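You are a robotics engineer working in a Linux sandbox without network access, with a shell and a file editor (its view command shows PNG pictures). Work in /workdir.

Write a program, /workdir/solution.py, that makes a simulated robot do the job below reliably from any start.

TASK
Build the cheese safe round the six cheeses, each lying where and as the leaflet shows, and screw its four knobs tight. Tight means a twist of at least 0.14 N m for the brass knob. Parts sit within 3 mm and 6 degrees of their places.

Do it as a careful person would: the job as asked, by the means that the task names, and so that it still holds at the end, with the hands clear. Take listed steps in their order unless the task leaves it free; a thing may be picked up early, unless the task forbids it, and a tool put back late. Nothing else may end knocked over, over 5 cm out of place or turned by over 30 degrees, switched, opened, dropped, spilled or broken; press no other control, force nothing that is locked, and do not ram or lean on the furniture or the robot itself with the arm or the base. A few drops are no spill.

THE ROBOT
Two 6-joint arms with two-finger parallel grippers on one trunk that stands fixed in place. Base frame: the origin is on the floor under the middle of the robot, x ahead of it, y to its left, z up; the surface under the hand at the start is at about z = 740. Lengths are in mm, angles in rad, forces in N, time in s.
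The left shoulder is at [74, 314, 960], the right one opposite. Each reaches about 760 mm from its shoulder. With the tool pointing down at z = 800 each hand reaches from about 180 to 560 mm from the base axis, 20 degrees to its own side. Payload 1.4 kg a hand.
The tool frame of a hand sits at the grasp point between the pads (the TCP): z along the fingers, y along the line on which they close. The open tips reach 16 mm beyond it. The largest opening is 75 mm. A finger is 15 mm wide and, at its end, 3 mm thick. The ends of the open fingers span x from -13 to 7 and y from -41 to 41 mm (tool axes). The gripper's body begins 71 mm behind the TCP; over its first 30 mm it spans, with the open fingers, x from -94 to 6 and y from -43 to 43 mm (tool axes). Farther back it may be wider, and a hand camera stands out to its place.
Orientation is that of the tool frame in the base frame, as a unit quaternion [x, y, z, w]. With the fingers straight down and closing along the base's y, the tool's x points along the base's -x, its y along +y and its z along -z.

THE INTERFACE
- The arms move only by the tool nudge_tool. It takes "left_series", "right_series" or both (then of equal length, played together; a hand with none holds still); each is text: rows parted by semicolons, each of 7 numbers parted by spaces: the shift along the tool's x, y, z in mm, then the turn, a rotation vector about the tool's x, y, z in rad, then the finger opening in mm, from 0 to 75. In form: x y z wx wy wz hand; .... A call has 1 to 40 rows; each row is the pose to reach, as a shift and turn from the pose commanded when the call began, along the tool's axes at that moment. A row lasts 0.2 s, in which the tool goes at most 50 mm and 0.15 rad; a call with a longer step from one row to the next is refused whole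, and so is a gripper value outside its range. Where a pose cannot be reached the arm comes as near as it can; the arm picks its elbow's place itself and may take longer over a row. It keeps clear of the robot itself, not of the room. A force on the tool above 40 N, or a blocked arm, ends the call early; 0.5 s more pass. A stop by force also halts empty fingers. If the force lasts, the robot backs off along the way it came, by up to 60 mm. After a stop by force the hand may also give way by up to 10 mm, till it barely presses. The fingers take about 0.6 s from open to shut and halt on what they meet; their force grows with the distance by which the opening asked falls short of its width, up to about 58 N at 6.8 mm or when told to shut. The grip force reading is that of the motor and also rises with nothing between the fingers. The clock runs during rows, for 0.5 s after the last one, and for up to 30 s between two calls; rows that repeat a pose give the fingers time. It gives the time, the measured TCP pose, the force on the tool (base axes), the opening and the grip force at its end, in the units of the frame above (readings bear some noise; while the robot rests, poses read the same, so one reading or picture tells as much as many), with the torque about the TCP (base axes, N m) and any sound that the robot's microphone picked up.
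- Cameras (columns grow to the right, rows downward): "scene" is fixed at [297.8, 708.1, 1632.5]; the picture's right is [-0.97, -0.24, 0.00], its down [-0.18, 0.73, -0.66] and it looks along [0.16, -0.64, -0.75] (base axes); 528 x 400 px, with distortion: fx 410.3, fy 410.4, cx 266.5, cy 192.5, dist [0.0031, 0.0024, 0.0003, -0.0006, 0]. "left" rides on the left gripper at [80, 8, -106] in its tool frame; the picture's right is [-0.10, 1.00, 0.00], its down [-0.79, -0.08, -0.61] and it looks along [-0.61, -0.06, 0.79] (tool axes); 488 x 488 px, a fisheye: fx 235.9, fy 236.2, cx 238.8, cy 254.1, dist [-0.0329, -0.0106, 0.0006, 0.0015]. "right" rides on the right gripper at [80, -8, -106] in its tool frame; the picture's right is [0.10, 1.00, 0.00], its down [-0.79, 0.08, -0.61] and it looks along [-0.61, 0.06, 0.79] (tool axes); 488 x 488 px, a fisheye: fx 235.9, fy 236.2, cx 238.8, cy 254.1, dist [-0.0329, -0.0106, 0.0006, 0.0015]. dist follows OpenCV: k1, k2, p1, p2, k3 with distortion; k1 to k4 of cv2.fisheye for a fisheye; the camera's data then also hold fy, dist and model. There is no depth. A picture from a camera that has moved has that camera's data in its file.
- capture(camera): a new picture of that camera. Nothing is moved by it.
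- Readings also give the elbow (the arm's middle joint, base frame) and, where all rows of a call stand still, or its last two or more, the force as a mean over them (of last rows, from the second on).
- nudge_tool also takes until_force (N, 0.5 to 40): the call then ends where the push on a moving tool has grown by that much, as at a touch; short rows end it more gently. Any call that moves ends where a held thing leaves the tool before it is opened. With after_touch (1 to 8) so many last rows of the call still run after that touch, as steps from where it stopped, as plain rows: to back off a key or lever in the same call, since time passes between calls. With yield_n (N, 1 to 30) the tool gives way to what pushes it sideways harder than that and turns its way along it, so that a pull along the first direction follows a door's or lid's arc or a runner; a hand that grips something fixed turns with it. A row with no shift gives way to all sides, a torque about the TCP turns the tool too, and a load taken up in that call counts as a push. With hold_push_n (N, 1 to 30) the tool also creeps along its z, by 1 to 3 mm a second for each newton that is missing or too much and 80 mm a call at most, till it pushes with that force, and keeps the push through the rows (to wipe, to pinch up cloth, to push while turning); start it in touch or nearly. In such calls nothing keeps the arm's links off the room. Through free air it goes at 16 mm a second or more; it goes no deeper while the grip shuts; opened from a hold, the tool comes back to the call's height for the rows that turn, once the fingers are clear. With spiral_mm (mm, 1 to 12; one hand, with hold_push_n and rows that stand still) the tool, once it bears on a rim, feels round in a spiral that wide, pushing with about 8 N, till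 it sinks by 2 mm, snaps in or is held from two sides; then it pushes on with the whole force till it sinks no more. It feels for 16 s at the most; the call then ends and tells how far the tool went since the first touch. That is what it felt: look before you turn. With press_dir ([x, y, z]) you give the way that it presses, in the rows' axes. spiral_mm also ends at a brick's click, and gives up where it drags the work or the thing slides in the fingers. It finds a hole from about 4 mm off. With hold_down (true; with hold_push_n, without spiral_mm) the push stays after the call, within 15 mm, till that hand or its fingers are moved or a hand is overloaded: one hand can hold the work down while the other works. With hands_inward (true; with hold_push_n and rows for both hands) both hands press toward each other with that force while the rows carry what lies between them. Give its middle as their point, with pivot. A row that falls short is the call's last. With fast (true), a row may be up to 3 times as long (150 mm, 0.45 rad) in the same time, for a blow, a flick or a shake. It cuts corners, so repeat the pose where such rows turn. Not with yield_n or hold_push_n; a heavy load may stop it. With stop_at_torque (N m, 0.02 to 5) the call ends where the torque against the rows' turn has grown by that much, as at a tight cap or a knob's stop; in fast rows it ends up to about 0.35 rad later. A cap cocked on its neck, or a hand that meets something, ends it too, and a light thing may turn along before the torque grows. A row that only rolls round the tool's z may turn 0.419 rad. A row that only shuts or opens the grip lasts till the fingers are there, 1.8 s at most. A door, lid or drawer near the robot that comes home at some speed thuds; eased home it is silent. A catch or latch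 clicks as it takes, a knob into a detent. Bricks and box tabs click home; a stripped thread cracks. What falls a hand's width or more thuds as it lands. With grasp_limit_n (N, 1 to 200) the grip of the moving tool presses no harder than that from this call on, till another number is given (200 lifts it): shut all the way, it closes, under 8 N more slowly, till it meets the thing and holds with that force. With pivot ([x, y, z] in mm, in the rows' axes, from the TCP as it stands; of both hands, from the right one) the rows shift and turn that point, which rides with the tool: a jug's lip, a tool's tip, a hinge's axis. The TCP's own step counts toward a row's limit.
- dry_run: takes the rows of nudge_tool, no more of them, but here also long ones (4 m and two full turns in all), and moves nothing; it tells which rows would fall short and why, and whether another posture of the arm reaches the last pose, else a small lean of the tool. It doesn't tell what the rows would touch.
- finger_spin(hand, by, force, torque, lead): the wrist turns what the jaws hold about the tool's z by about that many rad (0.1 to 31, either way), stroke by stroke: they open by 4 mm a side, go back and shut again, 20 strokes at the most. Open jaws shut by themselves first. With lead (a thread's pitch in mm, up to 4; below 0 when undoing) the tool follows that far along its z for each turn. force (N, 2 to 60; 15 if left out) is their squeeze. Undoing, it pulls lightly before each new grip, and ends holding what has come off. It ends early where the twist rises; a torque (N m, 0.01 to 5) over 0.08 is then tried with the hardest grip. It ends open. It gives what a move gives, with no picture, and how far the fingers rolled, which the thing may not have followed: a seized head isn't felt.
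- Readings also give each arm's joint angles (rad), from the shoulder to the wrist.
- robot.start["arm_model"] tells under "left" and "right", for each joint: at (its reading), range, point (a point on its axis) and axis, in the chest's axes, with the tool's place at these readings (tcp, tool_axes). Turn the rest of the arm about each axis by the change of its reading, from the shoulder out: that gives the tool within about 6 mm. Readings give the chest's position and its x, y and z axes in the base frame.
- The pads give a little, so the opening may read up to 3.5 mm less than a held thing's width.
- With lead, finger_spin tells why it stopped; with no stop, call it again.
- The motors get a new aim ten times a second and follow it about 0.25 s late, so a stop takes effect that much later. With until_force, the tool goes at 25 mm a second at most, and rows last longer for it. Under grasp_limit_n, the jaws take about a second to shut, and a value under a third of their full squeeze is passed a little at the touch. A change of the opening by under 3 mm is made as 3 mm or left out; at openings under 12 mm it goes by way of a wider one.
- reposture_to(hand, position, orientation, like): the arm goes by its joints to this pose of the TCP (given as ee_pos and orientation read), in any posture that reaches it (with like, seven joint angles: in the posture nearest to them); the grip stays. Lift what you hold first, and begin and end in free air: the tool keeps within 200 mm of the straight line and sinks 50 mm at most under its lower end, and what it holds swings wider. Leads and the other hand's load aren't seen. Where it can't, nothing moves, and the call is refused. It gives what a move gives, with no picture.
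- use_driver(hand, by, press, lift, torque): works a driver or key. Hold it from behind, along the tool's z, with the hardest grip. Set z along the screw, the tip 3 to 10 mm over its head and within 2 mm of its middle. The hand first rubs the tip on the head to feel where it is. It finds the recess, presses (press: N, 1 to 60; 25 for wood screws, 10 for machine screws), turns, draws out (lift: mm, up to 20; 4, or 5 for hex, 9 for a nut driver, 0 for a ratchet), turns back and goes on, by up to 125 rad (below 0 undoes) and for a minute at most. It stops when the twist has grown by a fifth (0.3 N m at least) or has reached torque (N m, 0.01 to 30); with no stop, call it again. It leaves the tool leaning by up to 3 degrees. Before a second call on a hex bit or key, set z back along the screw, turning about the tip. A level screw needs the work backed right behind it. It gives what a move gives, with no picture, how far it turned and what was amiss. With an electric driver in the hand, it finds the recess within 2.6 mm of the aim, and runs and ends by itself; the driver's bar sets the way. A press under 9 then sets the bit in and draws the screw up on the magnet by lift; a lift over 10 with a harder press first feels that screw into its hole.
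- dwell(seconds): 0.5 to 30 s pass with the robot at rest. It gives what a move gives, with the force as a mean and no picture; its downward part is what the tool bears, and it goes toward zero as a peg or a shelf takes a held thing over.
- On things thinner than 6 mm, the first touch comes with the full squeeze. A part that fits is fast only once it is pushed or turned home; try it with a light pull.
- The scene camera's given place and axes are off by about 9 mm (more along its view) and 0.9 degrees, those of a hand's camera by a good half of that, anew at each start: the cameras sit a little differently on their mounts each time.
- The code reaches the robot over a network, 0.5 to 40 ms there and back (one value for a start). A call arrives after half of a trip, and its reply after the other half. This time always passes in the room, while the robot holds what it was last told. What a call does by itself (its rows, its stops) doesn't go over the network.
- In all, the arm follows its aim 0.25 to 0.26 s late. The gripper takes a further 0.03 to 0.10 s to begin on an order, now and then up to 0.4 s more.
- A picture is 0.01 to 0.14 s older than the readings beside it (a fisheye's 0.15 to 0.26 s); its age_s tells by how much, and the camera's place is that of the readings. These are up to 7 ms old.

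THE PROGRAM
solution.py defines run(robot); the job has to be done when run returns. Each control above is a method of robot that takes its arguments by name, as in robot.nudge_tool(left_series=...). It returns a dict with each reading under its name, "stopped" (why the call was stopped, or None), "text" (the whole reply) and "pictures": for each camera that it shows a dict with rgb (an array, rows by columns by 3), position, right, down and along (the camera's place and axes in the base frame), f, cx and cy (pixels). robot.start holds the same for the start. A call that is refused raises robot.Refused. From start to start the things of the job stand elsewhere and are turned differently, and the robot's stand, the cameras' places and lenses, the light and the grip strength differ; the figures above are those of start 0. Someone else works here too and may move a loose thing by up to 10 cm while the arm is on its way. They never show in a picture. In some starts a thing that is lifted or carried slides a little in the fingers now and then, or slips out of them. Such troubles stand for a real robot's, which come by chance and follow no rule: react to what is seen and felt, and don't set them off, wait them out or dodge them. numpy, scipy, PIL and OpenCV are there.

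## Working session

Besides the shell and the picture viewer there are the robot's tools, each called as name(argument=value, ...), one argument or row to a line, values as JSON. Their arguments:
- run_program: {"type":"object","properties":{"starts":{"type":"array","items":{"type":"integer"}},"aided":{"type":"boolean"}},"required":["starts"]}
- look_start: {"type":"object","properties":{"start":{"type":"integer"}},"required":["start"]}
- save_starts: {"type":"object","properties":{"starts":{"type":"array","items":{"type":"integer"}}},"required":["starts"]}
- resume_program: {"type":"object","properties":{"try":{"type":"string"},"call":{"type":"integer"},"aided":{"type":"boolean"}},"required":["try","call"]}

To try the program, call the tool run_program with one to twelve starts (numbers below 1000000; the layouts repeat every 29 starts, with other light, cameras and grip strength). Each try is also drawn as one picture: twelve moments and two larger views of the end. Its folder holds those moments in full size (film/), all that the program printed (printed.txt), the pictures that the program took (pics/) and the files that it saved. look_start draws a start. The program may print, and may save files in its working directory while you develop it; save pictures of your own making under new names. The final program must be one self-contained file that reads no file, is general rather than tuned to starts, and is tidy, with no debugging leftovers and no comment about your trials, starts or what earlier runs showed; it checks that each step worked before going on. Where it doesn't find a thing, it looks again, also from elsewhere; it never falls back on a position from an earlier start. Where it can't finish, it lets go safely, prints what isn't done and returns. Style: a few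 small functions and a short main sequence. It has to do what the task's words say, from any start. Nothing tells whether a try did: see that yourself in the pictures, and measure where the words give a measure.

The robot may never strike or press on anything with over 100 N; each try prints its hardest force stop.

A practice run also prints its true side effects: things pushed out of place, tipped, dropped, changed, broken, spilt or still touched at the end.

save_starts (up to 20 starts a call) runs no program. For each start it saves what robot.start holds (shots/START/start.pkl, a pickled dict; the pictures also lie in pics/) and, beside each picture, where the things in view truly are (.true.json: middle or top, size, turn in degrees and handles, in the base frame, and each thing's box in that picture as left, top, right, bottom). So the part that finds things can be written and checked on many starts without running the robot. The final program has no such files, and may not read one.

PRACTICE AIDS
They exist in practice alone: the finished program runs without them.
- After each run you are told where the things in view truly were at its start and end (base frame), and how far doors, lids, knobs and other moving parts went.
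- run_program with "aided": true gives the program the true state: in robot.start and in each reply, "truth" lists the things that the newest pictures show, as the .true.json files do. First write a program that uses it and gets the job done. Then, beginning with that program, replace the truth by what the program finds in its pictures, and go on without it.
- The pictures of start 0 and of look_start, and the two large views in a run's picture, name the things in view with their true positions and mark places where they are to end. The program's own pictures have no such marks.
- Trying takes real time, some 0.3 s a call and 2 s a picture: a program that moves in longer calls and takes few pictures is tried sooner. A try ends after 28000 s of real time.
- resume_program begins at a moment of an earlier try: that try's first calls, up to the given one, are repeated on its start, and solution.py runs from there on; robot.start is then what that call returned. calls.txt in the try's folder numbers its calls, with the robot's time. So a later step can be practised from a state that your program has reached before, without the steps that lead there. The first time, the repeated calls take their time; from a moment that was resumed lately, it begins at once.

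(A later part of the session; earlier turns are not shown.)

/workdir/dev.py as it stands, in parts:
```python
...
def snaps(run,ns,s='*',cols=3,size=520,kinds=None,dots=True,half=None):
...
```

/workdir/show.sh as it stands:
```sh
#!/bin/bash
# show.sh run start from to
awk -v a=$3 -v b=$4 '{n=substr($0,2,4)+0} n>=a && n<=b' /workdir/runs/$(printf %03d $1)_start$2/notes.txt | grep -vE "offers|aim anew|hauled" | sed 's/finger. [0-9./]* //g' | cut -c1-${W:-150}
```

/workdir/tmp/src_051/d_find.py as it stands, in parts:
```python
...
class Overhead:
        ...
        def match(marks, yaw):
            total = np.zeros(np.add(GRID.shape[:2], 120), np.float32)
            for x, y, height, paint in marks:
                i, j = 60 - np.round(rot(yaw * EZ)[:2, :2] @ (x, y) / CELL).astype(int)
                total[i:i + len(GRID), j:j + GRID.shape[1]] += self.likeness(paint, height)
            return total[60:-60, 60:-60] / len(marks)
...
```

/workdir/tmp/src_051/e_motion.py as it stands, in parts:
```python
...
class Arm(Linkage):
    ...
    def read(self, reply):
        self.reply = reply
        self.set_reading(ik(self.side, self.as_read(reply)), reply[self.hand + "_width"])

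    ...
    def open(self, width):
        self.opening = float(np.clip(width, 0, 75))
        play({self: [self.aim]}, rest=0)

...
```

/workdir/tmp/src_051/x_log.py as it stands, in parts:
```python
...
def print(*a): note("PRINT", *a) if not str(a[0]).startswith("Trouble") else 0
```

```bash
cd /workdir && W=200 ./show.sh 51 142 586 705 | grep -v "step \[" | sed 's/base [0-9./]* //; s/\(pyramid\|white\|yellow\|shelf\|heart\|log\|square\) [0-9./]* //g' | cut -c1-150
```

```text
[ 586  1158]   see left 0.75: short 0.78/59 post 0.78/97 post 0.73/30 post 0.66/133 p
[ 586  1158]   left at [ 0.3 -0.1 -0.2  0.1 -0.   0.1]
[ 586  1158] CHECKPOINT short586
[ 586  1158] PICK short 2.63 left tilt 39.96 w 8 [531.  262.5] 0.24 -> [474.8  -0.7 764.6  -0.2   0.   93.2] 0.33 40.16
[ 588  1166]   see left 0.78: short 0.81/84 panel rack 0.82/201 long 0.81/177 long 0.80/124  
[ 588  1166]   moved [-0.8 -1.2 -0.  -0.1 -0.   0.2]
[ 590  1169]   at grasp [ 0.3 -0.4 -0.3 -0.1 -0.2  0. ] lag [ 0.46 -0.44 -0.38]
[ 591  1171]   grip 7.4 26.6 [ 0.56 -0.34  0.11]
[ 594  1174]   see left 0.82: panel rack 0.81/157 long 0.84/181 long 0.81/117  
[ 595  1174]   see left 0.74: short 0.76/118  
[ 595  1174]   in hand [-1.47  0.17  0.36 -0.07 -0.13 -0.83] lag [1.52 0.04 2.2 ] 7.4 26.8
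[ 597  1184]   see left 0.62: short 0.63/116  
[ 597  1184]   see left 0.62: post 0.64/115 post 0.62/78 post 0.63/104 short 0.78/59  
[ 597  1184]   over [  2.1  18.3 124.5  -0.1   0.   -0.4]
[ 600  1188]   see left 0.62: short 0.72/110 WIDE9 0.49 
[ 600  1188]   see left 0.61: post 0.64/40 post 0.67/81 post 0.61/103 short 0.68/54  
[ 603  1193]   try 0 0 [ -0.2   0.2 112.4  -0.1  -0.1   0.2]
[ 610  1199]   see left 0.61: short 0.71/112 WIDE3 0.45 
[ 610  1199]   see left 0.61: post 0.74/37 post 0.48/86 post 0.62/103 short 0.69/55  
[ 610  1199]    -> [  4.8  -0.3 104.4   0.4  -4.3   0.4] [ 0.12  1.84 -2.04]
[ 614  1206]   try 0 0 [  0.2  -1.4 112.6  -0.2  -0.3  -0.1]
[ 620  1211]   see left 0.60: short 0.70/109 WIDE2 0.50 
[ 620  1211]   see left 0.63: post 0.75/36 post 0.72/58 post 0.59/103 short 0.68/50  
[ 620  1211]    -> [ 13.5  -1.6 101.3  -0.5 -10.5  -0.2] [ 0.26  2.19 -3.01]
[ 624  1218]   try 1.3 0.0 [  0.5  -1.5 112.3  -0.1  -0.4   0. ]
[ 630  1223]   see left 0.69: short 0.71/85  
[ 630  1223]   see left 0.66: post 0.81/33 post 0.68/53 post 0.59/100 short 0.73/38  
[ 630  1223]    -> [ -0.5  -2.5 103.5  -0.4  -0.4  -0.1] [ 0.96 -0.7  -0.34]
[ 632  1225]   see left 0.72: short 0.74/86  
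[ 632  1225]   see left 0.65: post 0.76/39 post 0.72/65 post 0.55/98 short 0.72/40  
[ 634  1227]   see left 0.61: short 0.71/82 WIDE7 0.26 
[ 634  1227]   see left 0.65: post 0.68/39 post 0.69/82 post 0.55/93 short 0.71/43  
[ 634  1227]   home [-35.8  -1.7  73.9  -0.5  21.4  -0. ] [ 0.82 -0.06 -7.22]
[ 634  1227] trouble the short sticks on its way down
[ 638  1236]   see left 0.61: short 0.71/114 WIDE7 0.60 
[ 638  1236]   see left 0.62: post 0.70/125 post 0.49/114 post 0.60/35 post 0.71/104 s
[ 638  1236]   over [-13.7  19.6 134.3   0.4   7.8   0.5]
[ 641  1240]   see left 0.70: short 0.72/109  
[ 641  1240]   see left 0.59: post 0.71/63 post 0.37/130 post 0.58/68 post 0.68/104 s
[ 644  1244]   try 0 0 [ -0.5  -0.5 115.6  -0.6  -0.   -0.1]
[ 649  1248]   see left 0.74: short 0.76/108  
[ 649  1248]   see left 0.58: post 0.64/56 post 0.34/132 post 0.55/54 post 0.66/103 s
[ 649  1248]    -> [  0.9   1.3 104.5   0.3  -0.4  -0.2] [ 0.61 -0.1   2.54]
[ 651  1250]   see left 0.71: short 0.73/104  
[ 651  1250]   see left 0.59: post 0.69/42 post 0.36/133 post 0.48/44 post 0.63/104 s
[ 658  1260]   see left 0.50: short 0.81/29  HIDDEN
[ 658  1260]   see left 0.64: post 0.50/56 post 0.65/129 post 0.19/8 post 0.55/88 short 0.68/49 pyramid
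[ 658  1260]   home [-4.9  0.7 -1.9 -0.1  0.7 -0. ] [ 0.12  2.67 -1.44]
[ 661  1264]   see left 0.62: short 0.74/57 post 0.59/97 post 0.64/131 post 0.42/35 p
[ 661  1264]   left at [-15.7   0.2  -0.3  -0.1   0.    0.1]
[ 664  1275]   see right 0.53:  
[ 664  1275]   see right 0.73:  
[ 664  1275]   see right 0.63:  
[ 664  1275]   see right 0.65:  
[ 664  1275]   see right 0.70:  
[ 664  1275]   see right 0.59: post 0.60/130  
[ 664  1275]   see right 0.58: post 0.60/87  
[ 664  1275]   see right 0.68: post 0.69/133  
[ 664  1275]   see right 0.62: post 0.63/135  
[ 664  1275]   see right 0.78: short 0.80/94  
[ 664  1275]   see right 0.62: short 0.64/69  
[ 666  1280]   see right 0.46:  
[ 666  1280]   see right 0.69:  
[ 666  1280]   see right 0.65:  
[ 666  1280]   see right 0.64:  
[ 666  1280]   see right 0.70:  
[ 666  1280]   see right 0.69: post 0.70/133  
[ 666  1280]   see right 0.63: post 0.65/80  
[ 666  1280]   see right 0.56: post 0.58/92  
[ 666  1280]   see right 0.63: post 0.64/134  
[ 666  1280]   see right 0.67: short 0.70/71  
[ 666  1280]   see right 0.70: short 0.73/72  
[ 666  1280]   inspected shelf [ -0.3  -0.  180. ] 0.33 0.73
[ 666  1280]   inspected heart [-52.6  -0.1   0. ] 0.73 0.65
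[ 666  1280]   inspected log [-0.3  1.1 -0.1] 1.21 0.65
[ 666  1280]   inspected square [ 50.1  -0.7 179.3] 2.07 0.7
[ 666  1280]   inspected post [100.3 -75.4  90. ] 0.52 0.69
[ 666  1280]   inspected post [ 100.3   75.5 -179.7] 0.61 0.63
[ 666  1280]   inspected post [-99.8  75.8 -89.4] 0.89 0.68
[ 666  1280]   inspected post [-100.3  -75.3    0.7] 0.46 0.63
[ 666  1280]   inspected short [-100.8    3.    90.2] 3.07 0.78
[ 666  1280]   inspected short [100.2 -15.   90.1] 15.02 0.7
[ 666  1280] CHECKPOINT short666
[ 666  1280] PICK short 2.17 left tilt 40.05 w 8 [475.8 -15.7] 0.42 -> [474.8  -0.7 764.5  -0.2   0.   93.1] 0.31 40.14
[ 669  1294]   see left 0.50: short 0.73/46  HIDDEN
[ 669  1294]   moved [-0.9  1.1  0.   0.5 -0.1 -0.8]
[ 673  1299]   at grasp [-1.1 -0.  -1.  -0.2 -0.2  0.1] lag [-0.07 -0.62  1.36]
[ 674  1301]   grip 7.2 43.2 [ 0.12 -0.88 -0.36]
[ 677  1304]   see left 0.58: short 0.61/68  
[ 677  1304]   in hand [ 1.79  0.02 -0.15 -0.54  0.75 -0.45] lag [-0.68  1.69  2.16] 7.2 43.6
[ 679  1313]   see left 0.55: short 0.56/114  
[ 679  1313]   see left 0.58: post 0.66/115 post 0.12/80 post 0.64/104 short 0.77/58  
[ 679  1313]   over [ -2.   19.2 123.5   0.4   0.4  -0. ]
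[ 682  1317]   see left 0.62: short 0.64/113  
[ 682  1317]   see left 0.60: post 0.77/48 post 0.21/88 post 0.64/103 short 0.69/56  
[ 685  1322]   try 0 0 [ -1.5  -1.4 114.2  -0.3   0.3  -0.1]
[ 691  1327]   see left 0.60: short 0.61/108  
[ 691  1327]   see left 0.58: post 0.83/36 post 0.18/92 post 0.58/102 short 0.69/55  
[ 691  1327]    -> [  0.6   0.  102.5   0.1  -0.2   0.3] [ 0.58 -0.48  1.53]
[ 693  1330]   see left 0.59: short 0.61/107  
[ 693  1330]   see left 0.59: post 0.78/37 post 0.17/98 post 0.57/103 short 0.66/55  
[ 701  1342]   see left 0.50:  HIDDEN
[ 701  1342]   see left 0.54: post 0.65/19 post 0.13/116 post 0.64/65 short 0.70/25  
[ 701  1342]   home [-1.8 -0.8 -1.2 -0.2  0.5  0.5] [ 0.12  1.33 -3.94]
[ 704  1344]   see left 0.50: short 0.77/46 post 0.61/73 post 0.20/127 post 0.57/86 short 0.70/53 yell
[ 704  1344]   left at [-0.1 -0.4 -0.1  0.5 -0.   0.2]
[ 704  1344] CHECKPOINT long704
[ 704  1344] PICK long 2.65 left tilt 29.62 w 8 [565.6 251.9] 0.65 -> [ 370.8   68.7  764.2    0.2   -0.2 -176.9] 0.31 30.1
```

```bash
cd /workdir && export OMP_NUM_THREADS=1 && python - <<'E'
from dev import *
snaps(51,[610,620,634,638,649,658,661,664,666,669,677,679],142,cols=4,size=400,kinds=['short','post'])
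E
```

```text
(no output)
```

View /workdir/tmp/m.png

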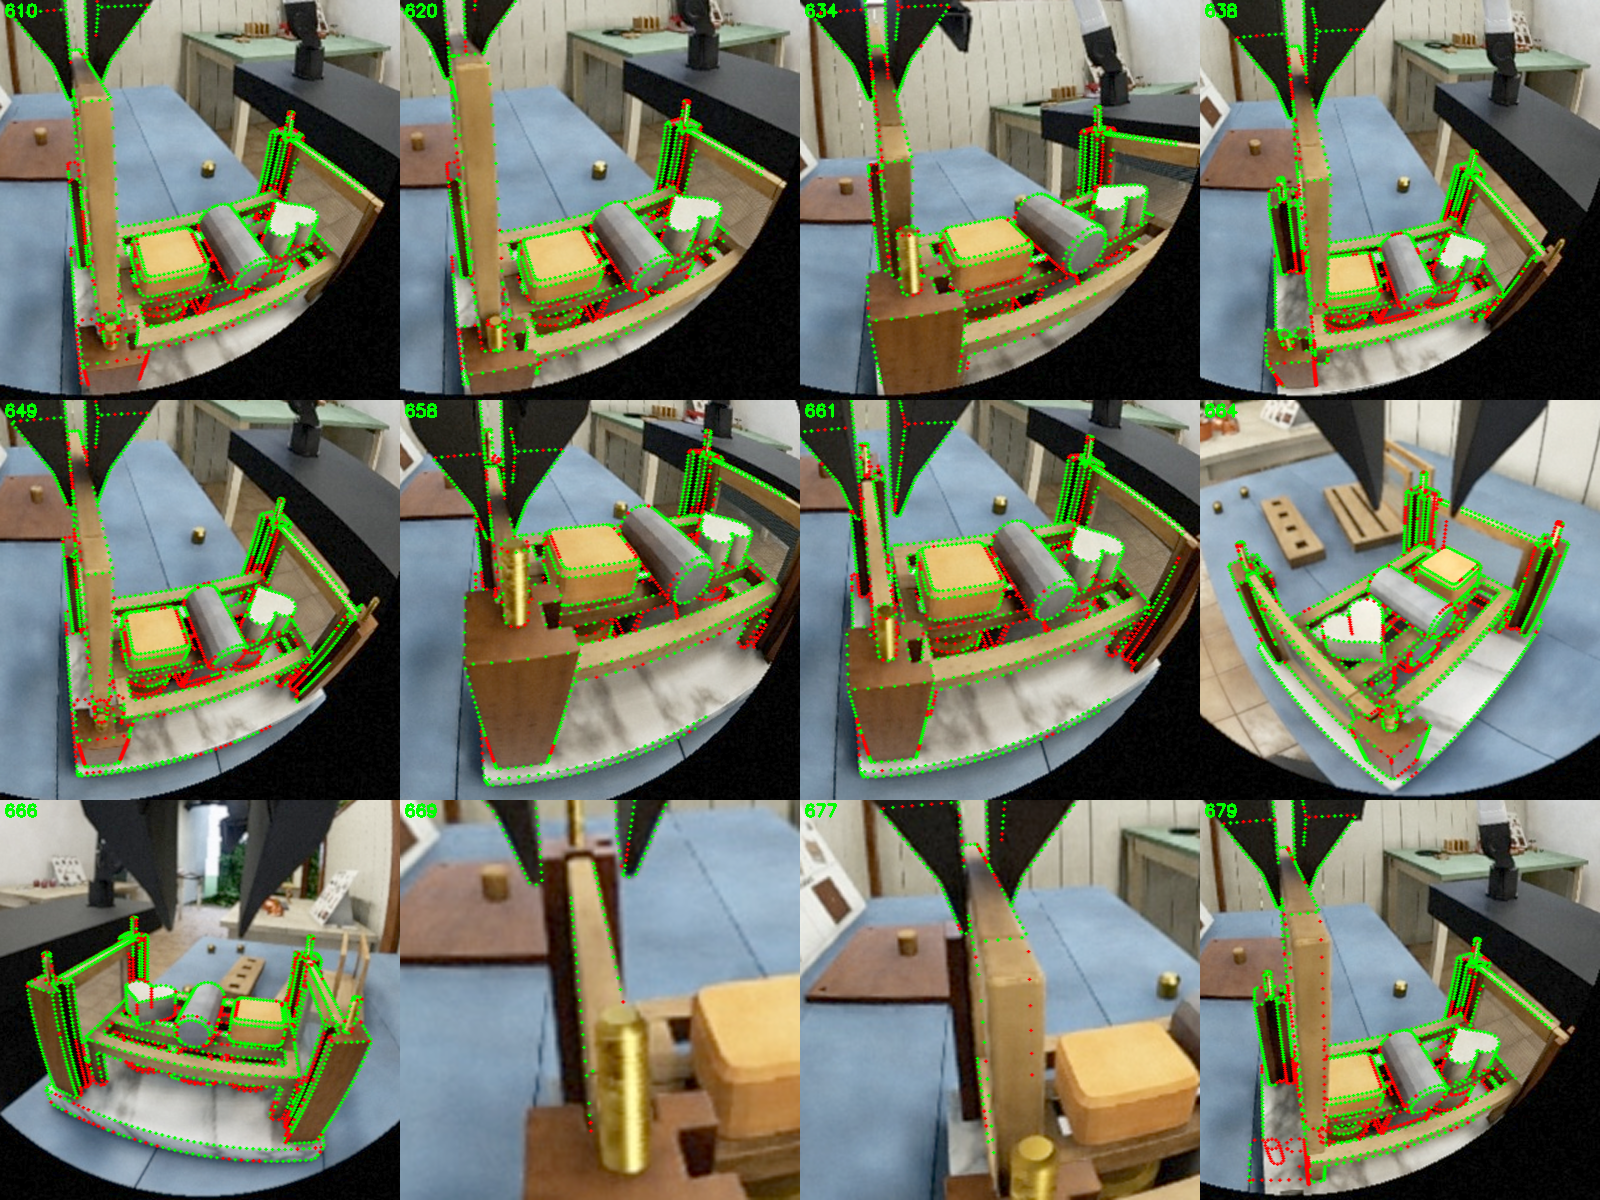

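```bash
cd /workdir && export OMP_NUM_THREADS=1 && W=165 ./show.sh 51 143 762 795 | grep -v "  see" ; python - <<'E'
from dev import *
snaps(51,[800,802,813,825,837,841],143,cols=3,size=500,kinds=['knob'],half=130)
E
```

```text
[ 762  1298]   left at [ 0.8  2.2  0.1  0.2 -0.1  0.3]
[ 762  1298] CHECKPOINT knob762
[ 762  1298] PICK knob 3.19 right tilt 39.99 w 22.0 [311.8 240.6] 0.02 -> [ 507.3 -146.2  890.7    0.    -0.   -89. ] 0.26 40.04
[ 764  1306]   moved [-2.5 -0.6  0.1 -0.1 -0.   2.7]
[ 768  1311]   at grasp [-0.5 -0.2 -0.9  0.1  0.   0.2] lag [-0.29 -0.42  1.43]
[ 769  1313]   grip 21.2 35.3 [-0.18 -0.53  1.18]
[ 772  1316]   in hand [-0.2   0.06 -0.21  0.02 -0.57  0.33] lag [0.61 1.36 3.26] 21.2 35.7
[ 774  1321]   over [-1.7 -2.5 20.2 -1.  -0.1  0.8]
[ 779  1328]   try 0 0 [-0.1  0.8  9.5  0.1  0.2 -0.2]
[ 780  1329]      step [0.11 0.82 2.19] [ 1.99 -1.08  0.52]
[ 781  1330]      step [ 0.57 -0.64  0.02] [ 1.5  -0.15  0.72]
[ 782  1331]      step [ 0.59 -0.17 -1.63] [ 1.51 -0.64  0.4 ]
[ 783  1333]      step [ 0.92 -0.32 -3.48] [ 1.21 -0.53  0.28]
[ 784  1334]      step [ 0.46 -0.45 -5.87] [ 1.7  -0.42  0.69]
[ 785  1334]    -> [-0.   0.4 -0.5 -0.1  0.2 -0.2] [ 1.7  -0.42  0.69]
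[ 788  1337]   home [-1.6  1.3 -1.1 -0.1  0.2 -0.4] [-1.26 -1.8  -3.39]
[ 791  1341]   left at [-0.1 -1.1 -0.3 -0.7 -0.6 -0. ]
[ 791  1341] CHECKPOINT knob791
[ 791  1341] PICK knob 2.46 right tilt 20.04 w 22.0 [279.1 144.8] 0.05 -> [ 378.8 -223.5  890.6    0.    -0.   -29. ] 0.26 20.03
[ 793  1347]   moved [-0.9  1.4 -0.  -0.1  0.   0.5]
[ 794  1349]   at grasp [ 0.2  0.5  0.3 -0.2 -0.  -0.1] lag [-0.71 -0.06 -0.44]
[ 795  1351]   grip 20.6 40.1 [-0.6  -0.06 -0.24]
```

View /workdir/tmp/m.png

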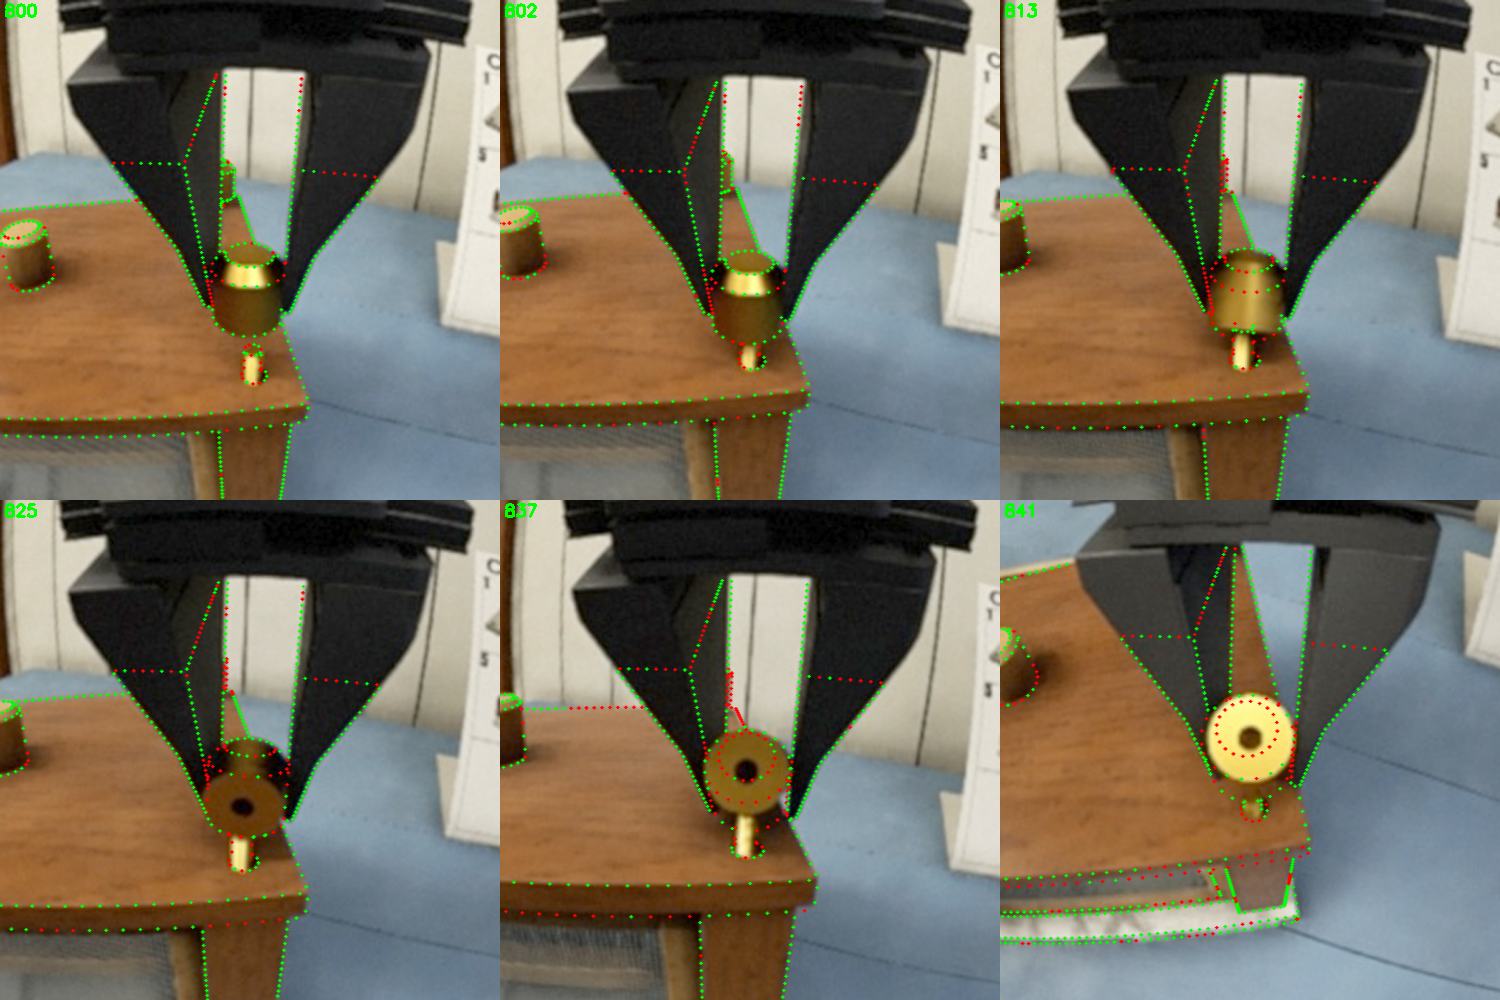

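```bash
cd /workdir && export OMP_NUM_THREADS=1 && cat > tmp/pk2.py <<'E'
import re,sys,glob,numpy as np
from collections import defaultdict
vec=lambda s:[np.array(x.split(),float) for x in re.findall(r'\[([-\d. e]+)\]',s)]
D={'post':None}
rows=[]
for run in sys.argv[1:]:
  for f in sorted(glob.glob('runs/%03d_start*/notes.txt'%int(run))):
    N=open(f).read().split('\n'); kind=None; steps=[]
    for i,l in enumerate(N):
        b=l[12:]
        if 'PICK' in b: kind=b.split()[1]
        if b.strip().startswith('try'): steps=[]; n=l[1:5]
        if b.strip().startswith('step'): steps.append(vec(b))
        if b.strip().startswith('->'):
            nxt=next((x[12:].strip() for x in N[i+1:] if x[12:].strip().startswith(('try','home','trouble','TROUBLE'))),'')
            ok=nxt.startswith('home')
            rows.append((kind,ok,f[5:-10],n,np.array(steps)))
for k in ('post','knob','short','long','roof'):
    for ok in (True,False):
        R=[r for r in rows if r[0]==k and r[1]==ok]
        m=np.array([np.linalg.norm(r[4][:,0,:2],axis=1).max() for r in R])
        m2=np.array([np.linalg.norm(r[4][r[4][:,0,2]>-2.5][:,0,:2],axis=1).max(initial=0) for r in R])
        if len(R): print(k,ok,len(R),'max lateral',np.percentile(m,[50,90,99,100]).round(1),'above -2.5',np.percentile(m2,[50,90,99,100]).round(1))
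for r in rows:
    if r[0] in('knob',) and not r[1]: print(r[0],r[2],r[3],' '.join('%.1f/%.1f/%.1f'%(np.linalg.norm(s[0,:2]),s[0,2],s[1,2]) for s in r[4]))
E
python tmp/pk2.py 48 50 51 | head -70
```

```text
post True 128 max lateral [0.9 1.4 1.9 3.5] above -2.5 [0.8 1.2 1.7 3.2]
post False 20 max lateral [1.4 2.9 5.6 5.9] above -2.5 [1.2 2.5 4.  4.3]
knob True 85 max lateral [0.9 1.4 2.4 2.8] above -2.5 [0.7 1.2 2.4 2.8]
knob False 59 max lateral [2.7 5.1 9.3 9.6] above -2.5 [2.7 5.  7.3 7.9]
short True 68 max lateral [0.9 1.3 3.9 4.9] above -2.5 [0.8 1.2 3.4 4.9]
short False 47 max lateral [3.4 5.1 6.3 6.3] above -2.5 [2.8 5.  5.8 6.3]
long True 62 max lateral [0.9 1.2 1.8 2.4] above -2.5 [0.8 1.1 1.7 2.2]
long False 6 max lateral [2.  3.1 3.4 3.5] above -2.5 [2.  2.4 2.7 2.7]
roof True 24 max lateral [1.  1.7 3.3 3.7] above -2.5 [0.7 1.2 1.5 1.5]
knob 048_start13 1049 0.5/1.5/0.7 1.1/0.3/-0.2 1.4/-0.2/-1.7 2.2/-0.7/-3.3 2.4/-1.2/-4.7
knob 048_start13 1085 1.4/0.4/0.8 1.0/-0.4/-0.4 1.0/-0.9/-1.9 0.9/-1.3/-3.5 1.0/-1.9/-4.9
knob 048_start13 1095 0.5/1.3/-0.1 0.5/0.7/-1.5 0.7/0.0/-2.8 0.9/-0.1/-4.7
knob 048_start13 1104 0.4/1.1/0.5 0.3/0.8/-1.2 0.2/0.2/-2.6 0.2/-0.5/-4.0 0.3/-0.8/-5.7
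knob 048_start14  915 0.7/1.5/-0.5 0.8/0.4/-1.4 1.5/0.2/-3.1 3.5/0.0/-5.0
knob 048_start15  678 0.4/0.7/0.1 0.6/0.4/-1.6 0.4/-0.3/-2.8 0.4/-0.7/-4.5
knob 048_start15  687 0.4/0.7/-0.7 0.4/0.3/-2.4 0.2/-0.4/-3.7 0.9/-0.5/-5.6
knob 048_start18  813 0.1/1.8/-0.5 0.3/-0.1/-0.7 2.2/-0.5/-2.2 4.1/-0.4/-4.3 5.5/-0.5/-6.2
knob 048_start18  823 1.0/0.7/0.4 0.2/0.2/-1.1 1.9/-0.0/-2.9 3.5/0.0/-4.9
knob 048_start18  832 0.6/0.7/0.1 0.6/0.2/-1.4 2.6/0.2/-3.4 4.5/-0.2/-5.0
knob 048_start18  841 0.7/2.9/0.4 0.6/0.7/0.6 0.5/0.3/-1.0 2.0/0.1/-2.9 3.0/-0.1/-4.6
knob 048_start18  851 0.3/1.5/0.6 1.0/0.4/-0.3 2.3/0.5/-2.3 1.2/0.1/-3.9 1.8/-0.4/-5.4
knob 048_start18  861 0.1/1.3/-0.1 1.6/0.5/-1.2 3.5/0.6/-3.4 2.5/-0.0/-4.8
knob 048_start18  945 0.4/1.5/-0.7 0.3/1.0/-2.2 0.0/0.5/-3.7 0.4/0.6/-5.8
knob 048_start18  954 0.5/1.2/-1.1 0.4/0.8/-2.7 0.3/-0.1/-3.9 0.5/-0.3/-5.7
knob 048_start18  963 0.3/1.2/-1.4 0.4/0.3/-2.5 0.5/-0.2/-4.0 0.6/-0.8/-5.4
knob 048_start18  972 1.0/1.3/-1.3 0.2/0.6/-2.6 0.3/-0.1/-4.0 0.7/-0.6/-5.5
knob 048_start18  981 0.4/2.4/-1.8 0.4/0.7/-2.1 0.4/0.4/-3.8 0.7/-0.1/-5.4
knob 048_start19 1005 0.1/0.8/0.9 1.1/-0.8/0.5 0.9/-1.4/-0.9 1.5/-1.6/-2.6 3.4/-1.9/-4.4 3.9/-2.3/-6.0
knob 048_start22  786 0.3/2.7/-0.4 1.2/2.2/-1.8 2.2/1.9/-3.5 3.0/1.8/-5.5
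knob 048_start22  795 1.0/1.7/0.9 1.4/0.5/0.1 2.4/0.3/-1.7 2.9/-0.0/-3.4 4.6/-0.4/-5.0
knob 048_start22  805 0.5/1.3/1.2 0.6/0.2/0.2 2.0/0.2/-1.7 2.9/0.1/-3.6 4.4/-0.3/-5.2
knob 048_start22  815 0.7/1.7/0.8 0.6/0.6/-0.1 1.7/0.2/-1.8 2.8/-0.1/-3.4 3.9/-0.2/-5.3
knob 048_start22  825 0.5/0.8/2.0 0.4/0.8/-0.0 2.0/0.4/-1.6 2.4/0.3/-3.5 3.6/-0.1/-5.1
knob 048_start22  938 0.6/1.1/0.4 1.6/1.1/-1.7 1.7/0.9/-3.5 1.9/0.4/-5.0
knob 048_start5  707 0.7/1.7/-0.4 0.7/1.5/-2.2 0.5/1.1/-3.8 0.2/0.7/-5.4
knob 048_start5  744 0.2/2.8/-0.8 0.3/1.5/-1.6 0.4/1.1/-3.2 1.6/0.1/-4.2 2.5/-0.3/-5.8
knob 048_start5  782 0.2/1.9/-2.3 0.8/1.2/-3.6 1.5/0.5/-4.9
knob 048_start5  816 0.2/2.0/-0.6 0.4/1.6/-2.2 1.5/1.4/-4.0 2.6/0.3/-5.0 3.2/-0.6/-6.1 5.0/-1.5/-7.2 5.6/-2.9/-7.8
knob 048_start5  828 1.1/3.1/-2.4 2.3/3.0/-4.4 3.1/2.6/-6.0
knob 048_start5  836 1.0/1.4/-0.5 1.4/0.7/-1.9 2.7/0.4/-3.6 2.7/0.1/-5.2
knob 048_start5  845 0.5/1.8/-0.3 1.2/0.9/-1.5 2.6/0.6/-3.2 3.0/0.2/-4.8
knob 048_start5  854 0.4/1.6/-0.1 2.1/1.0/-1.5 3.1/0.5/-3.0 3.1/0.2/-4.7
knob 048_start5  863 0.1/1.2/1.1 1.8/1.1/-0.8 3.3/0.8/-2.5 3.8/0.3/-4.0 4.5/0.1/-5.8
knob 048_start5  873 0.1/1.2/0.3 2.0/0.7/-1.2 4.0/0.9/-3.4 4.4/0.7/-5.2
knob 050_start22  754 0.6/1.5/1.7 0.9/0.9/0.3 2.0/0.7/-1.5 3.9/0.7/-3.6 3.7/0.6/-5.4
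knob 050_start28  883 0.5/1.3/0.1 0.2/0.9/-1.6 0.8/0.5/-3.1 0.5/0.2/-4.8
knob 051_start116  926 2.4/2.2/-1.2 2.9/1.6/-2.6 2.5/1.1/-4.2 2.7/0.7/-5.8
knob 051_start119  877 1.0/1.8/0.1 1.0/0.6/-0.7 0.9/0.1/-2.2 0.8/-0.3/-3.9 1.4/-0.7/-5.4
knob 051_start132  754 0.7/1.6/0.4 0.4/-0.2/0.2 0.4/-0.5/-1.5 0.4/-0.8/-3.2 0.2/-1.3/-4.7
knob 051_start132  764 1.1/1.9/0.4 0.3/0.6/-0.3 0.4/0.1/-1.9 0.2/-0.1/-3.6 0.7/-0.7/-5.2
knob 051_start132  774 0.4/2.1/-0.3 0.1/0.7/-0.9 0.2/0.2/-2.5 0.3/-0.1/-4.2 0.3/-0.8/-5.6
knob 051_start132  784 0.4/1.7/0.6 0.6/0.6/-0.4 0.1/0.3/-2.1 0.3/-0.1/-3.7 0.1/-0.3/-5.6
knob 051_start132  794 0.6/0.9/0.4 0.6/0.6/-1.3 0.5/-0.1/-2.7 0.5/-0.4/-4.5 1.1/-1.0/-5.9
knob 051_start132  804 0.5/1.1/1.0 0.3/0.7/-0.6 0.7/0.7/-2.7 0.4/0.2/-4.2 0.6/-0.3/-5.7
knob 051_start133  900 0.2/1.9/-0.8 0.6/1.1/-2.0 0.1/-0.0/-2.9 1.2/-0.4/-4.5 1.9/-1.1/-5.8
knob 051_start136  828 0.8/1.3/0.6 0.6/1.0/-1.2 0.4/0.7/-2.9 0.7/0.1/-4.3 1.0/-0.4/-5.8
knob 051_start136  863 0.9/1.6/-0.0 2.7/1.6/-2.1 3.0/1.1/-3.6 3.2/0.6/-5.1
knob 051_start140  719 0.4/0.7/2.7 0.9/0.1/1.3 3.4/-0.2/-0.4 4.4/-0.4/-2.2 5.9/-0.6/-4.0 6.8/-1.2/-5.4
knob 051_start140  813 0.9/1.2/0.8 0.8/0.7/-0.6 1.6/0.6/-2.5 1.9/0.3/-4.2 3.5/0.2/-6.2
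knob 051_start140  823 0.3/0.9/1.2 0.4/0.8/-0.7 1.3/0.1/-2.0 1.3/-0.2/-3.7 4.2/-0.3/-5.7
knob 051_start141  761 0.6/1.0/1.6 1.4/0.7/-0.1 2.7/0.6/-2.0 2.2/0.3/-3.7 2.7/-0.2/-5.2
knob 051_start141  844 0.3/2.0/-0.4 1.0/1.6/-2.1 0.9/1.3/-3.8 1.4/1.1/-5.6
knob 051_start142  930 1.0/1.5/0.8 0.1/0.8/-0.5 0.4/0.4/-2.1 0.8/0.1/-3.8 1.9/-0.6/-5.1
knob 051_start143  805 0.4/1.8/0.3 0.8/1.0/-0.9 1.3/0.6/-2.5 2.9/-0.1/-3.9 5.2/-1.4/-4.5 7.0/-3.4/-4.5 9.0/-5.5/-4.4
knob 051_start143  817 0.2/3.0/-1.0 1.0/2.4/-2.3 3.3/1.3/-3.3 6.4/-0.4/-3.6 7.9/-1.7/-4.3 9.1/-3.0/-5.0 9.6/-5.7/-4.3
knob 051_start144  745 0.8/1.6/1.5 1.5/-0.0/1.1 1.3/-0.4/-0.5 2.8/-0.6/-2.3 3.2/-0.6/-4.3 5.5/-1.0/-5.9
knob 051_start144  756 0.6/0.9/0.8 0.8/0.1/-0.4 2.1/0.1/-2.4 3.8/0.2/-4.5
knob 051_start144  765 0.4/2.3/0.3 0.4/1.1/-0.5 1.2/0.1/-1.4 2.2/-0.3/-3.0 5.0/-0.4/-4.9
```

```bash
cd /workdir && sed -n 1,175p src/c_belief.py
```

```text
# ---------------------------------------------------------------- what is known, and how pictures improve it

def spread(*values):
    """Six standard deviations from three in mm and three in degrees."""
    return np.array(values, float) * (1, 1, 1, DEG, DEG, DEG)


def lying(shift, turn):
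    return spread(shift, shift, 0.25, 0.15, 0.15, turn)


class Belief:
    """The mean and covariance of all small unknown errors: of the arms, the cameras and the things."""

    def __init__(self):
        self.mean, self.cov = np.zeros(0), np.zeros((0, 0))
        self.things, self.arms, self.table = [], [], np.all(np.abs(GRID - (470, -50)) < (340, 600), 2)

    def add(self, sigma):
        index = slice(len(self.mean), len(self.mean) + len(sigma))
        self.mean, self.cov = np.pad(self.mean, (0, len(sigma))), np.pad(self.cov, (0, len(sigma)))
        self.loosen(index, sigma)
        return index

    def loosen(self, index, sigma):
        self.cov = self.cov.copy()
        self.cov[index, index] += np.diag(np.square(sigma))

    def reset(self, index, sigma):
        self.mean[index] = self.cov[index] = self.cov[:, index] = 0
        self.loosen(index, sigma)

    def learn(self, slope, surprise, sigma):
        """Takes in one measurement that grows with the unknowns by `slope`."""
        gain = self.cov @ slope / (slope @ self.cov @ slope + sigma ** 2)
        self.mean, self.cov = self.mean + gain * surprise, self.cov - np.outer(gain, slope @ self.cov)

    def bodies(self):
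        known = [t for t in self.things if t.known and getattr(t.parent, "known", True)]
        return known + [part for arm in self.arms for part in arm.parts]


class Frame:
    """An uncertain pose that rides on a parent frame (None: the room)."""

    def __init__(self, belief, kind=None):
        self.belief, self.kind, self.shape, self.index = belief, kind, SHAPES.get(kind), belief.add(np.zeros(6))
        self.parent, self.pivot, self.rest, self.known = None, np.eye(4), np.eye(4), False
        self.trail, self.losses = [], 0

    def put(self, parent, local, sigma, pivot=None):
        self.parent, self.pivot, self.known = parent, local if pivot is None else pivot, True
        self.rest = inv(self.pivot) @ local
        self.belief.reset(self.index, sigma)
        return self

    def loosen(self, sigma):
        self.belief.loosen(self.index, sigma)

    def lose(self, shift=0.0):
        """Notes that a thing has to be looked for, and where it was last."""
        self.trail, self.losses = self.trail[-1:] + [shifted(self.pose(), shift)], self.losses + 1
        self.put(None, self.pose(), np.zeros(6)).known = False

    def local(self):
        return self.pivot @ twist(self.belief.mean[self.index]) @ self.rest

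    def pose(self):
        return self.local() if self.parent is None else self.parent.pose() @ self.local()

    def middle(self):
        return apply(self.pose(), self.shape.middle)

    def top(self):
        return apply(self.pose(), self.shape.cloud)[:, 2].max()

    def tilt(self):
        return np.arccos(np.clip(self.pose()[2, 2], -1, 1))

    def jacobian(self):
        """How the frame moves in the room (as a twist) with each unknown."""
        J = np.zeros((6, len(self.belief.mean))) if self.parent is None else self.parent.jacobian()
        G = self.pose() @ inv(self.rest)
        R = G[:3, :3]
        J[:, self.index] = np.block([[R, np.cross(G[:3, 3], R.T).T], [0 * R, R]])
        return J

    def rides_on(self, frame):
        return self is frame or (self.parent is not None and self.parent.rides_on(frame))

    def with_riders(self):
        return [t for t in self.belief.things if t is self or (t.known and t.rides_on(self))]


def capped(turns, limit=0.15):
    return turns / np.maximum(np.abs(turns).max(-1, keepdims=True) / limit, 1)


class Linkage:
    """An arm whose true joint angles differ from the readings.

    They do so by offsets, by sag, by slack that comes and goes, and by a trim: turns of the joints, capped in size,
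    that shift the tool so that the readings are about true where the hand points down ahead of the shoulder.
    """

    OFFSET = np.array([0.35, 0.35, 0.4, 3.8, 1.6, 3.5]) * DEG
    SAG = np.array([0.0, 0.05, 0.04, 0.3, 0.45, 0.3]) * DEG
    SLACK = np.array([0.13, 0.08, 0.1, 0.2, 0.2, 0.3]) * DEG

    def __init__(self, belief, side, q, mount):
        self.belief, self.side, self.q, self.mount, self.tints = belief, side, q, mount, []
        self.offset, self.sag, self.slack, self.trim = (
            belief.add(sigma) for sigma in (self.OFFSET, 0.7 * self.SAG, self.SLACK, (3, 2.5, 3)))
        self.foot, self.camera = Frame(belief), Frame(belief).put(self, mount, spread(4, 4, 6, 0.4, 0.55, 0.4))
        self.parts = [Frame(belief, kind).put(self, np.eye(4), np.zeros(6)) for kind in ("finger+", "finger-", "palm")]
        self.foot.put(None, np.eye(4), spread(1.5, 1.5, 1.5, 0.25, 0.35, 0), pose((60, 300 * side, 920)))
        belief.mean[self.foot.index] = spread(0, 0, 0, 0, -0.85, 0)
        tie = np.eye(len(belief.mean))
        tie[self.trim, self.offset] = -motions(*chain(side, ik(side, pose((400, 300 * side, 800), DOWN))))[:3]
        belief.cov = tie @ belief.cov @ tie.T
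        self.set_reading(q, 75.0)
        belief.arms.append(self)

    def set_reading(self, q, width):
        b, keep = self.belief, np.exp(-np.abs(q - self.q).sum() / 0.6)
        b.mean[self.slack] *= keep
        b.cov[self.slack] *= keep
        b.cov[:, self.slack] *= keep
        b.cov[self.slack, self.slack] += np.diag(self.SLACK ** 2 * (1 - keep ** 2))
        self.q, self.width, self.cache = q, width, (None, None)
        for finger, sign in zip(self.parts, (1, -1)):
            finger.pivot = pose(sign * width / 2 * EY)

    def error(self, q):
        """How far the joints truly lie from these readings, and how that grows with the sag and with the trim."""
        x, links = self.belief.mean, chain(self.side, q)
        load = gravity(*links)
        trims = capped((x[self.trim] + np.eye(4, 3)) @ np.linalg.inv(motions(*links) + 1e-9 * np.eye(6))[:, :3].T)
        return x[self.offset] + x[self.slack] + (self.SAG + x[self.sag]) * load + trims[3], load, trims[:3] - trims[3]

    def links_at(self, q):
        """The true joint points, joint axes and tool pose for some readings."""
        F, (points, axes, T) = self.foot.pose(), chain(self.side, q + self.error(q)[0])
        return apply(F, points), axes @ F[:3, :3].T, F @ T

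    def links(self):
        if self.cache[0] != self.belief.mean.tobytes():
            self.cache = self.belief.mean.tobytes(), self.links_at(self.q)
        return self.cache[1]

    def pose(self):
        return self.links()[2]

    def jacobian(self):
        (points, axes, _), (_, load, trims) = self.links(), self.error(self.q)
        J, S = self.foot.jacobian(), motions(points, axes, np.eye(4))
        J[:, self.offset], J[:, self.slack], J[:, self.sag], J[:, self.trim] = S, S, S * load, S @ trims.T
        return J

    def rides_on(self, frame):
        return self is frame


def link_balls(points, axes):
    """Centres and radii of balls that cover an arm from its shoulder to its wrist."""
    upper, fore = np.linspace(points[1], points[2], 6), np.linspace(points[2], points[3], 7)
    return np.vstack([upper, fore, points[4], points[4] + 45 * unit(np.cross(points[4] - points[3], axes[3]))]), 45.0


def tone(rgb):
    """Log brightness, log red over blue, and greenness."""
    r, g, b = np.moveaxis(np.log(rgb + 10), -1, 0)
    return np.stack([np.log(rgb.mean(-1) + 10), r - b, g - (r + b) / 2], -1)
```

```bash
cd /workdir && export OMP_NUM_THREADS=1 && cat > tmp/km.py <<'E'
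import re,sys,glob,numpy as np
from collections import defaultdict
M=defaultdict(list)
for run in sys.argv[1:]:
  for f in sorted(glob.glob('runs/%03d_start*/notes.txt'%int(run))):
    N=open(f).read().split('\n'); kind=None; held=False; cur=None
    for l in N:
        b=l[12:].strip()
        if b.startswith('PICK'): kind=b.split()[1]; held=False
        if b.startswith('in hand'): held=True; cur=[]; M[kind].append((f[5:-10],l[1:5],cur))
        if b.startswith(('home','down','TROUBLE')): held=False
        m=re.match(r'see \w+ ([\d.]+): %s ([\d.]+)/(\d+) (WIDE\d+)?[\d. ]*(HIDDEN)?$'%kind,b+' ') or re.match(r'see \w+ ([\d.]+): %s ([\d.]+)/(\d+) *(WIDE\d+)?[\d. ]*(HIDDEN)?$'%kind,b)
        if held and m and not m.group(5): cur.append((float(m.group(1)),m.group(4) or ''))
for k,v in M.items():
    a=np.array([m for _,_,c in v for m,w in c]); print(k,len(a),np.percentile(a,[0,1,5,25,50]).round(2))
for f,n,c in M['knob']:
    if c and min(m for m,w in c)<0.53: print(f,n,' '.join('%.2f%s'%(m,w[4:] and 'w') for m,w in c))
E
python tmp/km.py 50 51 | cut -c1-200
```

```text
Traceback (most recent call last):
  File "/workdir/tmp/km.py", line 15, in <module>
    a=np.array([m for _,_,c in v for m,w in c]); print(k,len(a),np.percentile(a,[0,1,5,25,50]).round(2))
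                                                                ~~~~~~~~~~~~~^^^^^^^^^^^^^^^^^
IndexError: index -1 is out of bounds for axis 0 with size 0
```

```bash
cd /workdir && export OMP_NUM_THREADS=1 && sed -i 's/b=l\[12:\].strip()/b=l[12:].strip().replace("  "," ")/; s/for m,w in c\]); print/for m,w in c]+[1]); print/' tmp/km.py && grep -m3 "see right 0.66: knob" runs/051_start143/notes.txt | cat -A | cut -c1-200
```

```text
[ 800  1358]   see right 0.66: knob 0.72/33 finger+ 0.81/57 finger- 0.76/59  $
```

```bash
cd /workdir && export OMP_NUM_THREADS=1 && sed -i 's/b=l\[12:\].strip().replace("  "," ")/b=re.sub(r" (finger.|palm) [\\d.\/]+","",l[12:]).strip().replace("  "," ")/' tmp/km.py && python tmp/km.py 50 51 | cut -c1-200
```

```text
pyramid 78 [0.35 0.37 0.38 0.53 0.61]
white 64 [0.34 0.34 0.39 0.53 0.59]
log 72 [0.37 0.41 0.49 0.55 0.64]
yellow 63 [0.36 0.36 0.39 0.5  0.6 ]
shelf 47 [0.64 0.64 0.65 0.7  0.73]
heart 55 [0.42 0.43 0.49 0.56 0.62]
square 71 [0.27 0.33 0.42 0.5  0.56]
post 409 [0.44 0.46 0.49 0.57 0.6 ]
knob 274 [0.31 0.36 0.41 0.5  0.56]
short 252 [0.05 0.44 0.54 0.61 0.66]
long 185 [0.14 0.43 0.52 0.63 0.67]
roof 57 [0.43 0.52 0.61 0.68 0.7 ]
050_start0  563 0.36
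050_start22  719 0.58 0.55 0.49 0.53
050_start22  747 0.53 0.52 0.55 0.54 0.50
050_start22  783 0.49 0.48 0.46 0.42
050_start26  100 0.51
050_start27   94 0.46
050_start28  851 0.55 0.48 0.35 0.44
050_start28  876 0.58 0.56 0.57 0.53 0.51
050_start28  912 0.58 0.55 0.52 0.48
050_start28  956 0.55 0.51 0.43 0.45
051_start116  893 0.55 0.51 0.45 0.45
051_start119  787 0.54 0.57 0.55 0.43
051_start121  826 0.64 0.60 0.51 0.52
051_start121  853 0.59 0.57 0.48 0.48
051_start132  694 0.54 0.50 0.49 0.47
051_start132  723 0.56 0.52 0.50 0.52
051_start132  834 0.60 0.55 0.50 0.51
051_start133  812 0.56 0.52 0.50 0.45
051_start133  841 0.45 0.42 0.38 0.39
051_start133  868 0.62 0.57 0.50 0.48
051_start133  893 0.64 0.61 0.51w 0.54 0.56
051_start136  857 0.65 0.62 0.49w 0.44 0.44
051_start136  893 0.50 0.51 0.49 0.49
051_start139  998 0.63 0.56 0.53 0.51
051_start139 1025 0.57 0.52 0.52 0.52
051_start140  712 0.52 0.49 0.46 0.46 0.41
051_start140  752 0.60 0.54 0.45 0.45
051_start140  806 0.57 0.60 0.56 0.53 0.52 0.48
051_start141  754 0.48 0.50 0.47 0.49 0.53
051_start141  811 0.51 0.44 0.39 0.37
051_start142  869 0.68 0.63 0.56 0.52
051_start142  896 0.48 0.45 0.36 0.31
051_start142  923 0.60 0.55 0.52 0.50 0.53
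051_start143  772 0.46 0.41 0.38 0.31
051_start143  798 0.66 0.62 0.47 0.41w 0.40w 0.39w
051_start144  796 0.56 0.52 0.52 0.46
051_start144  824 0.51 0.44 0.42 0.40
```

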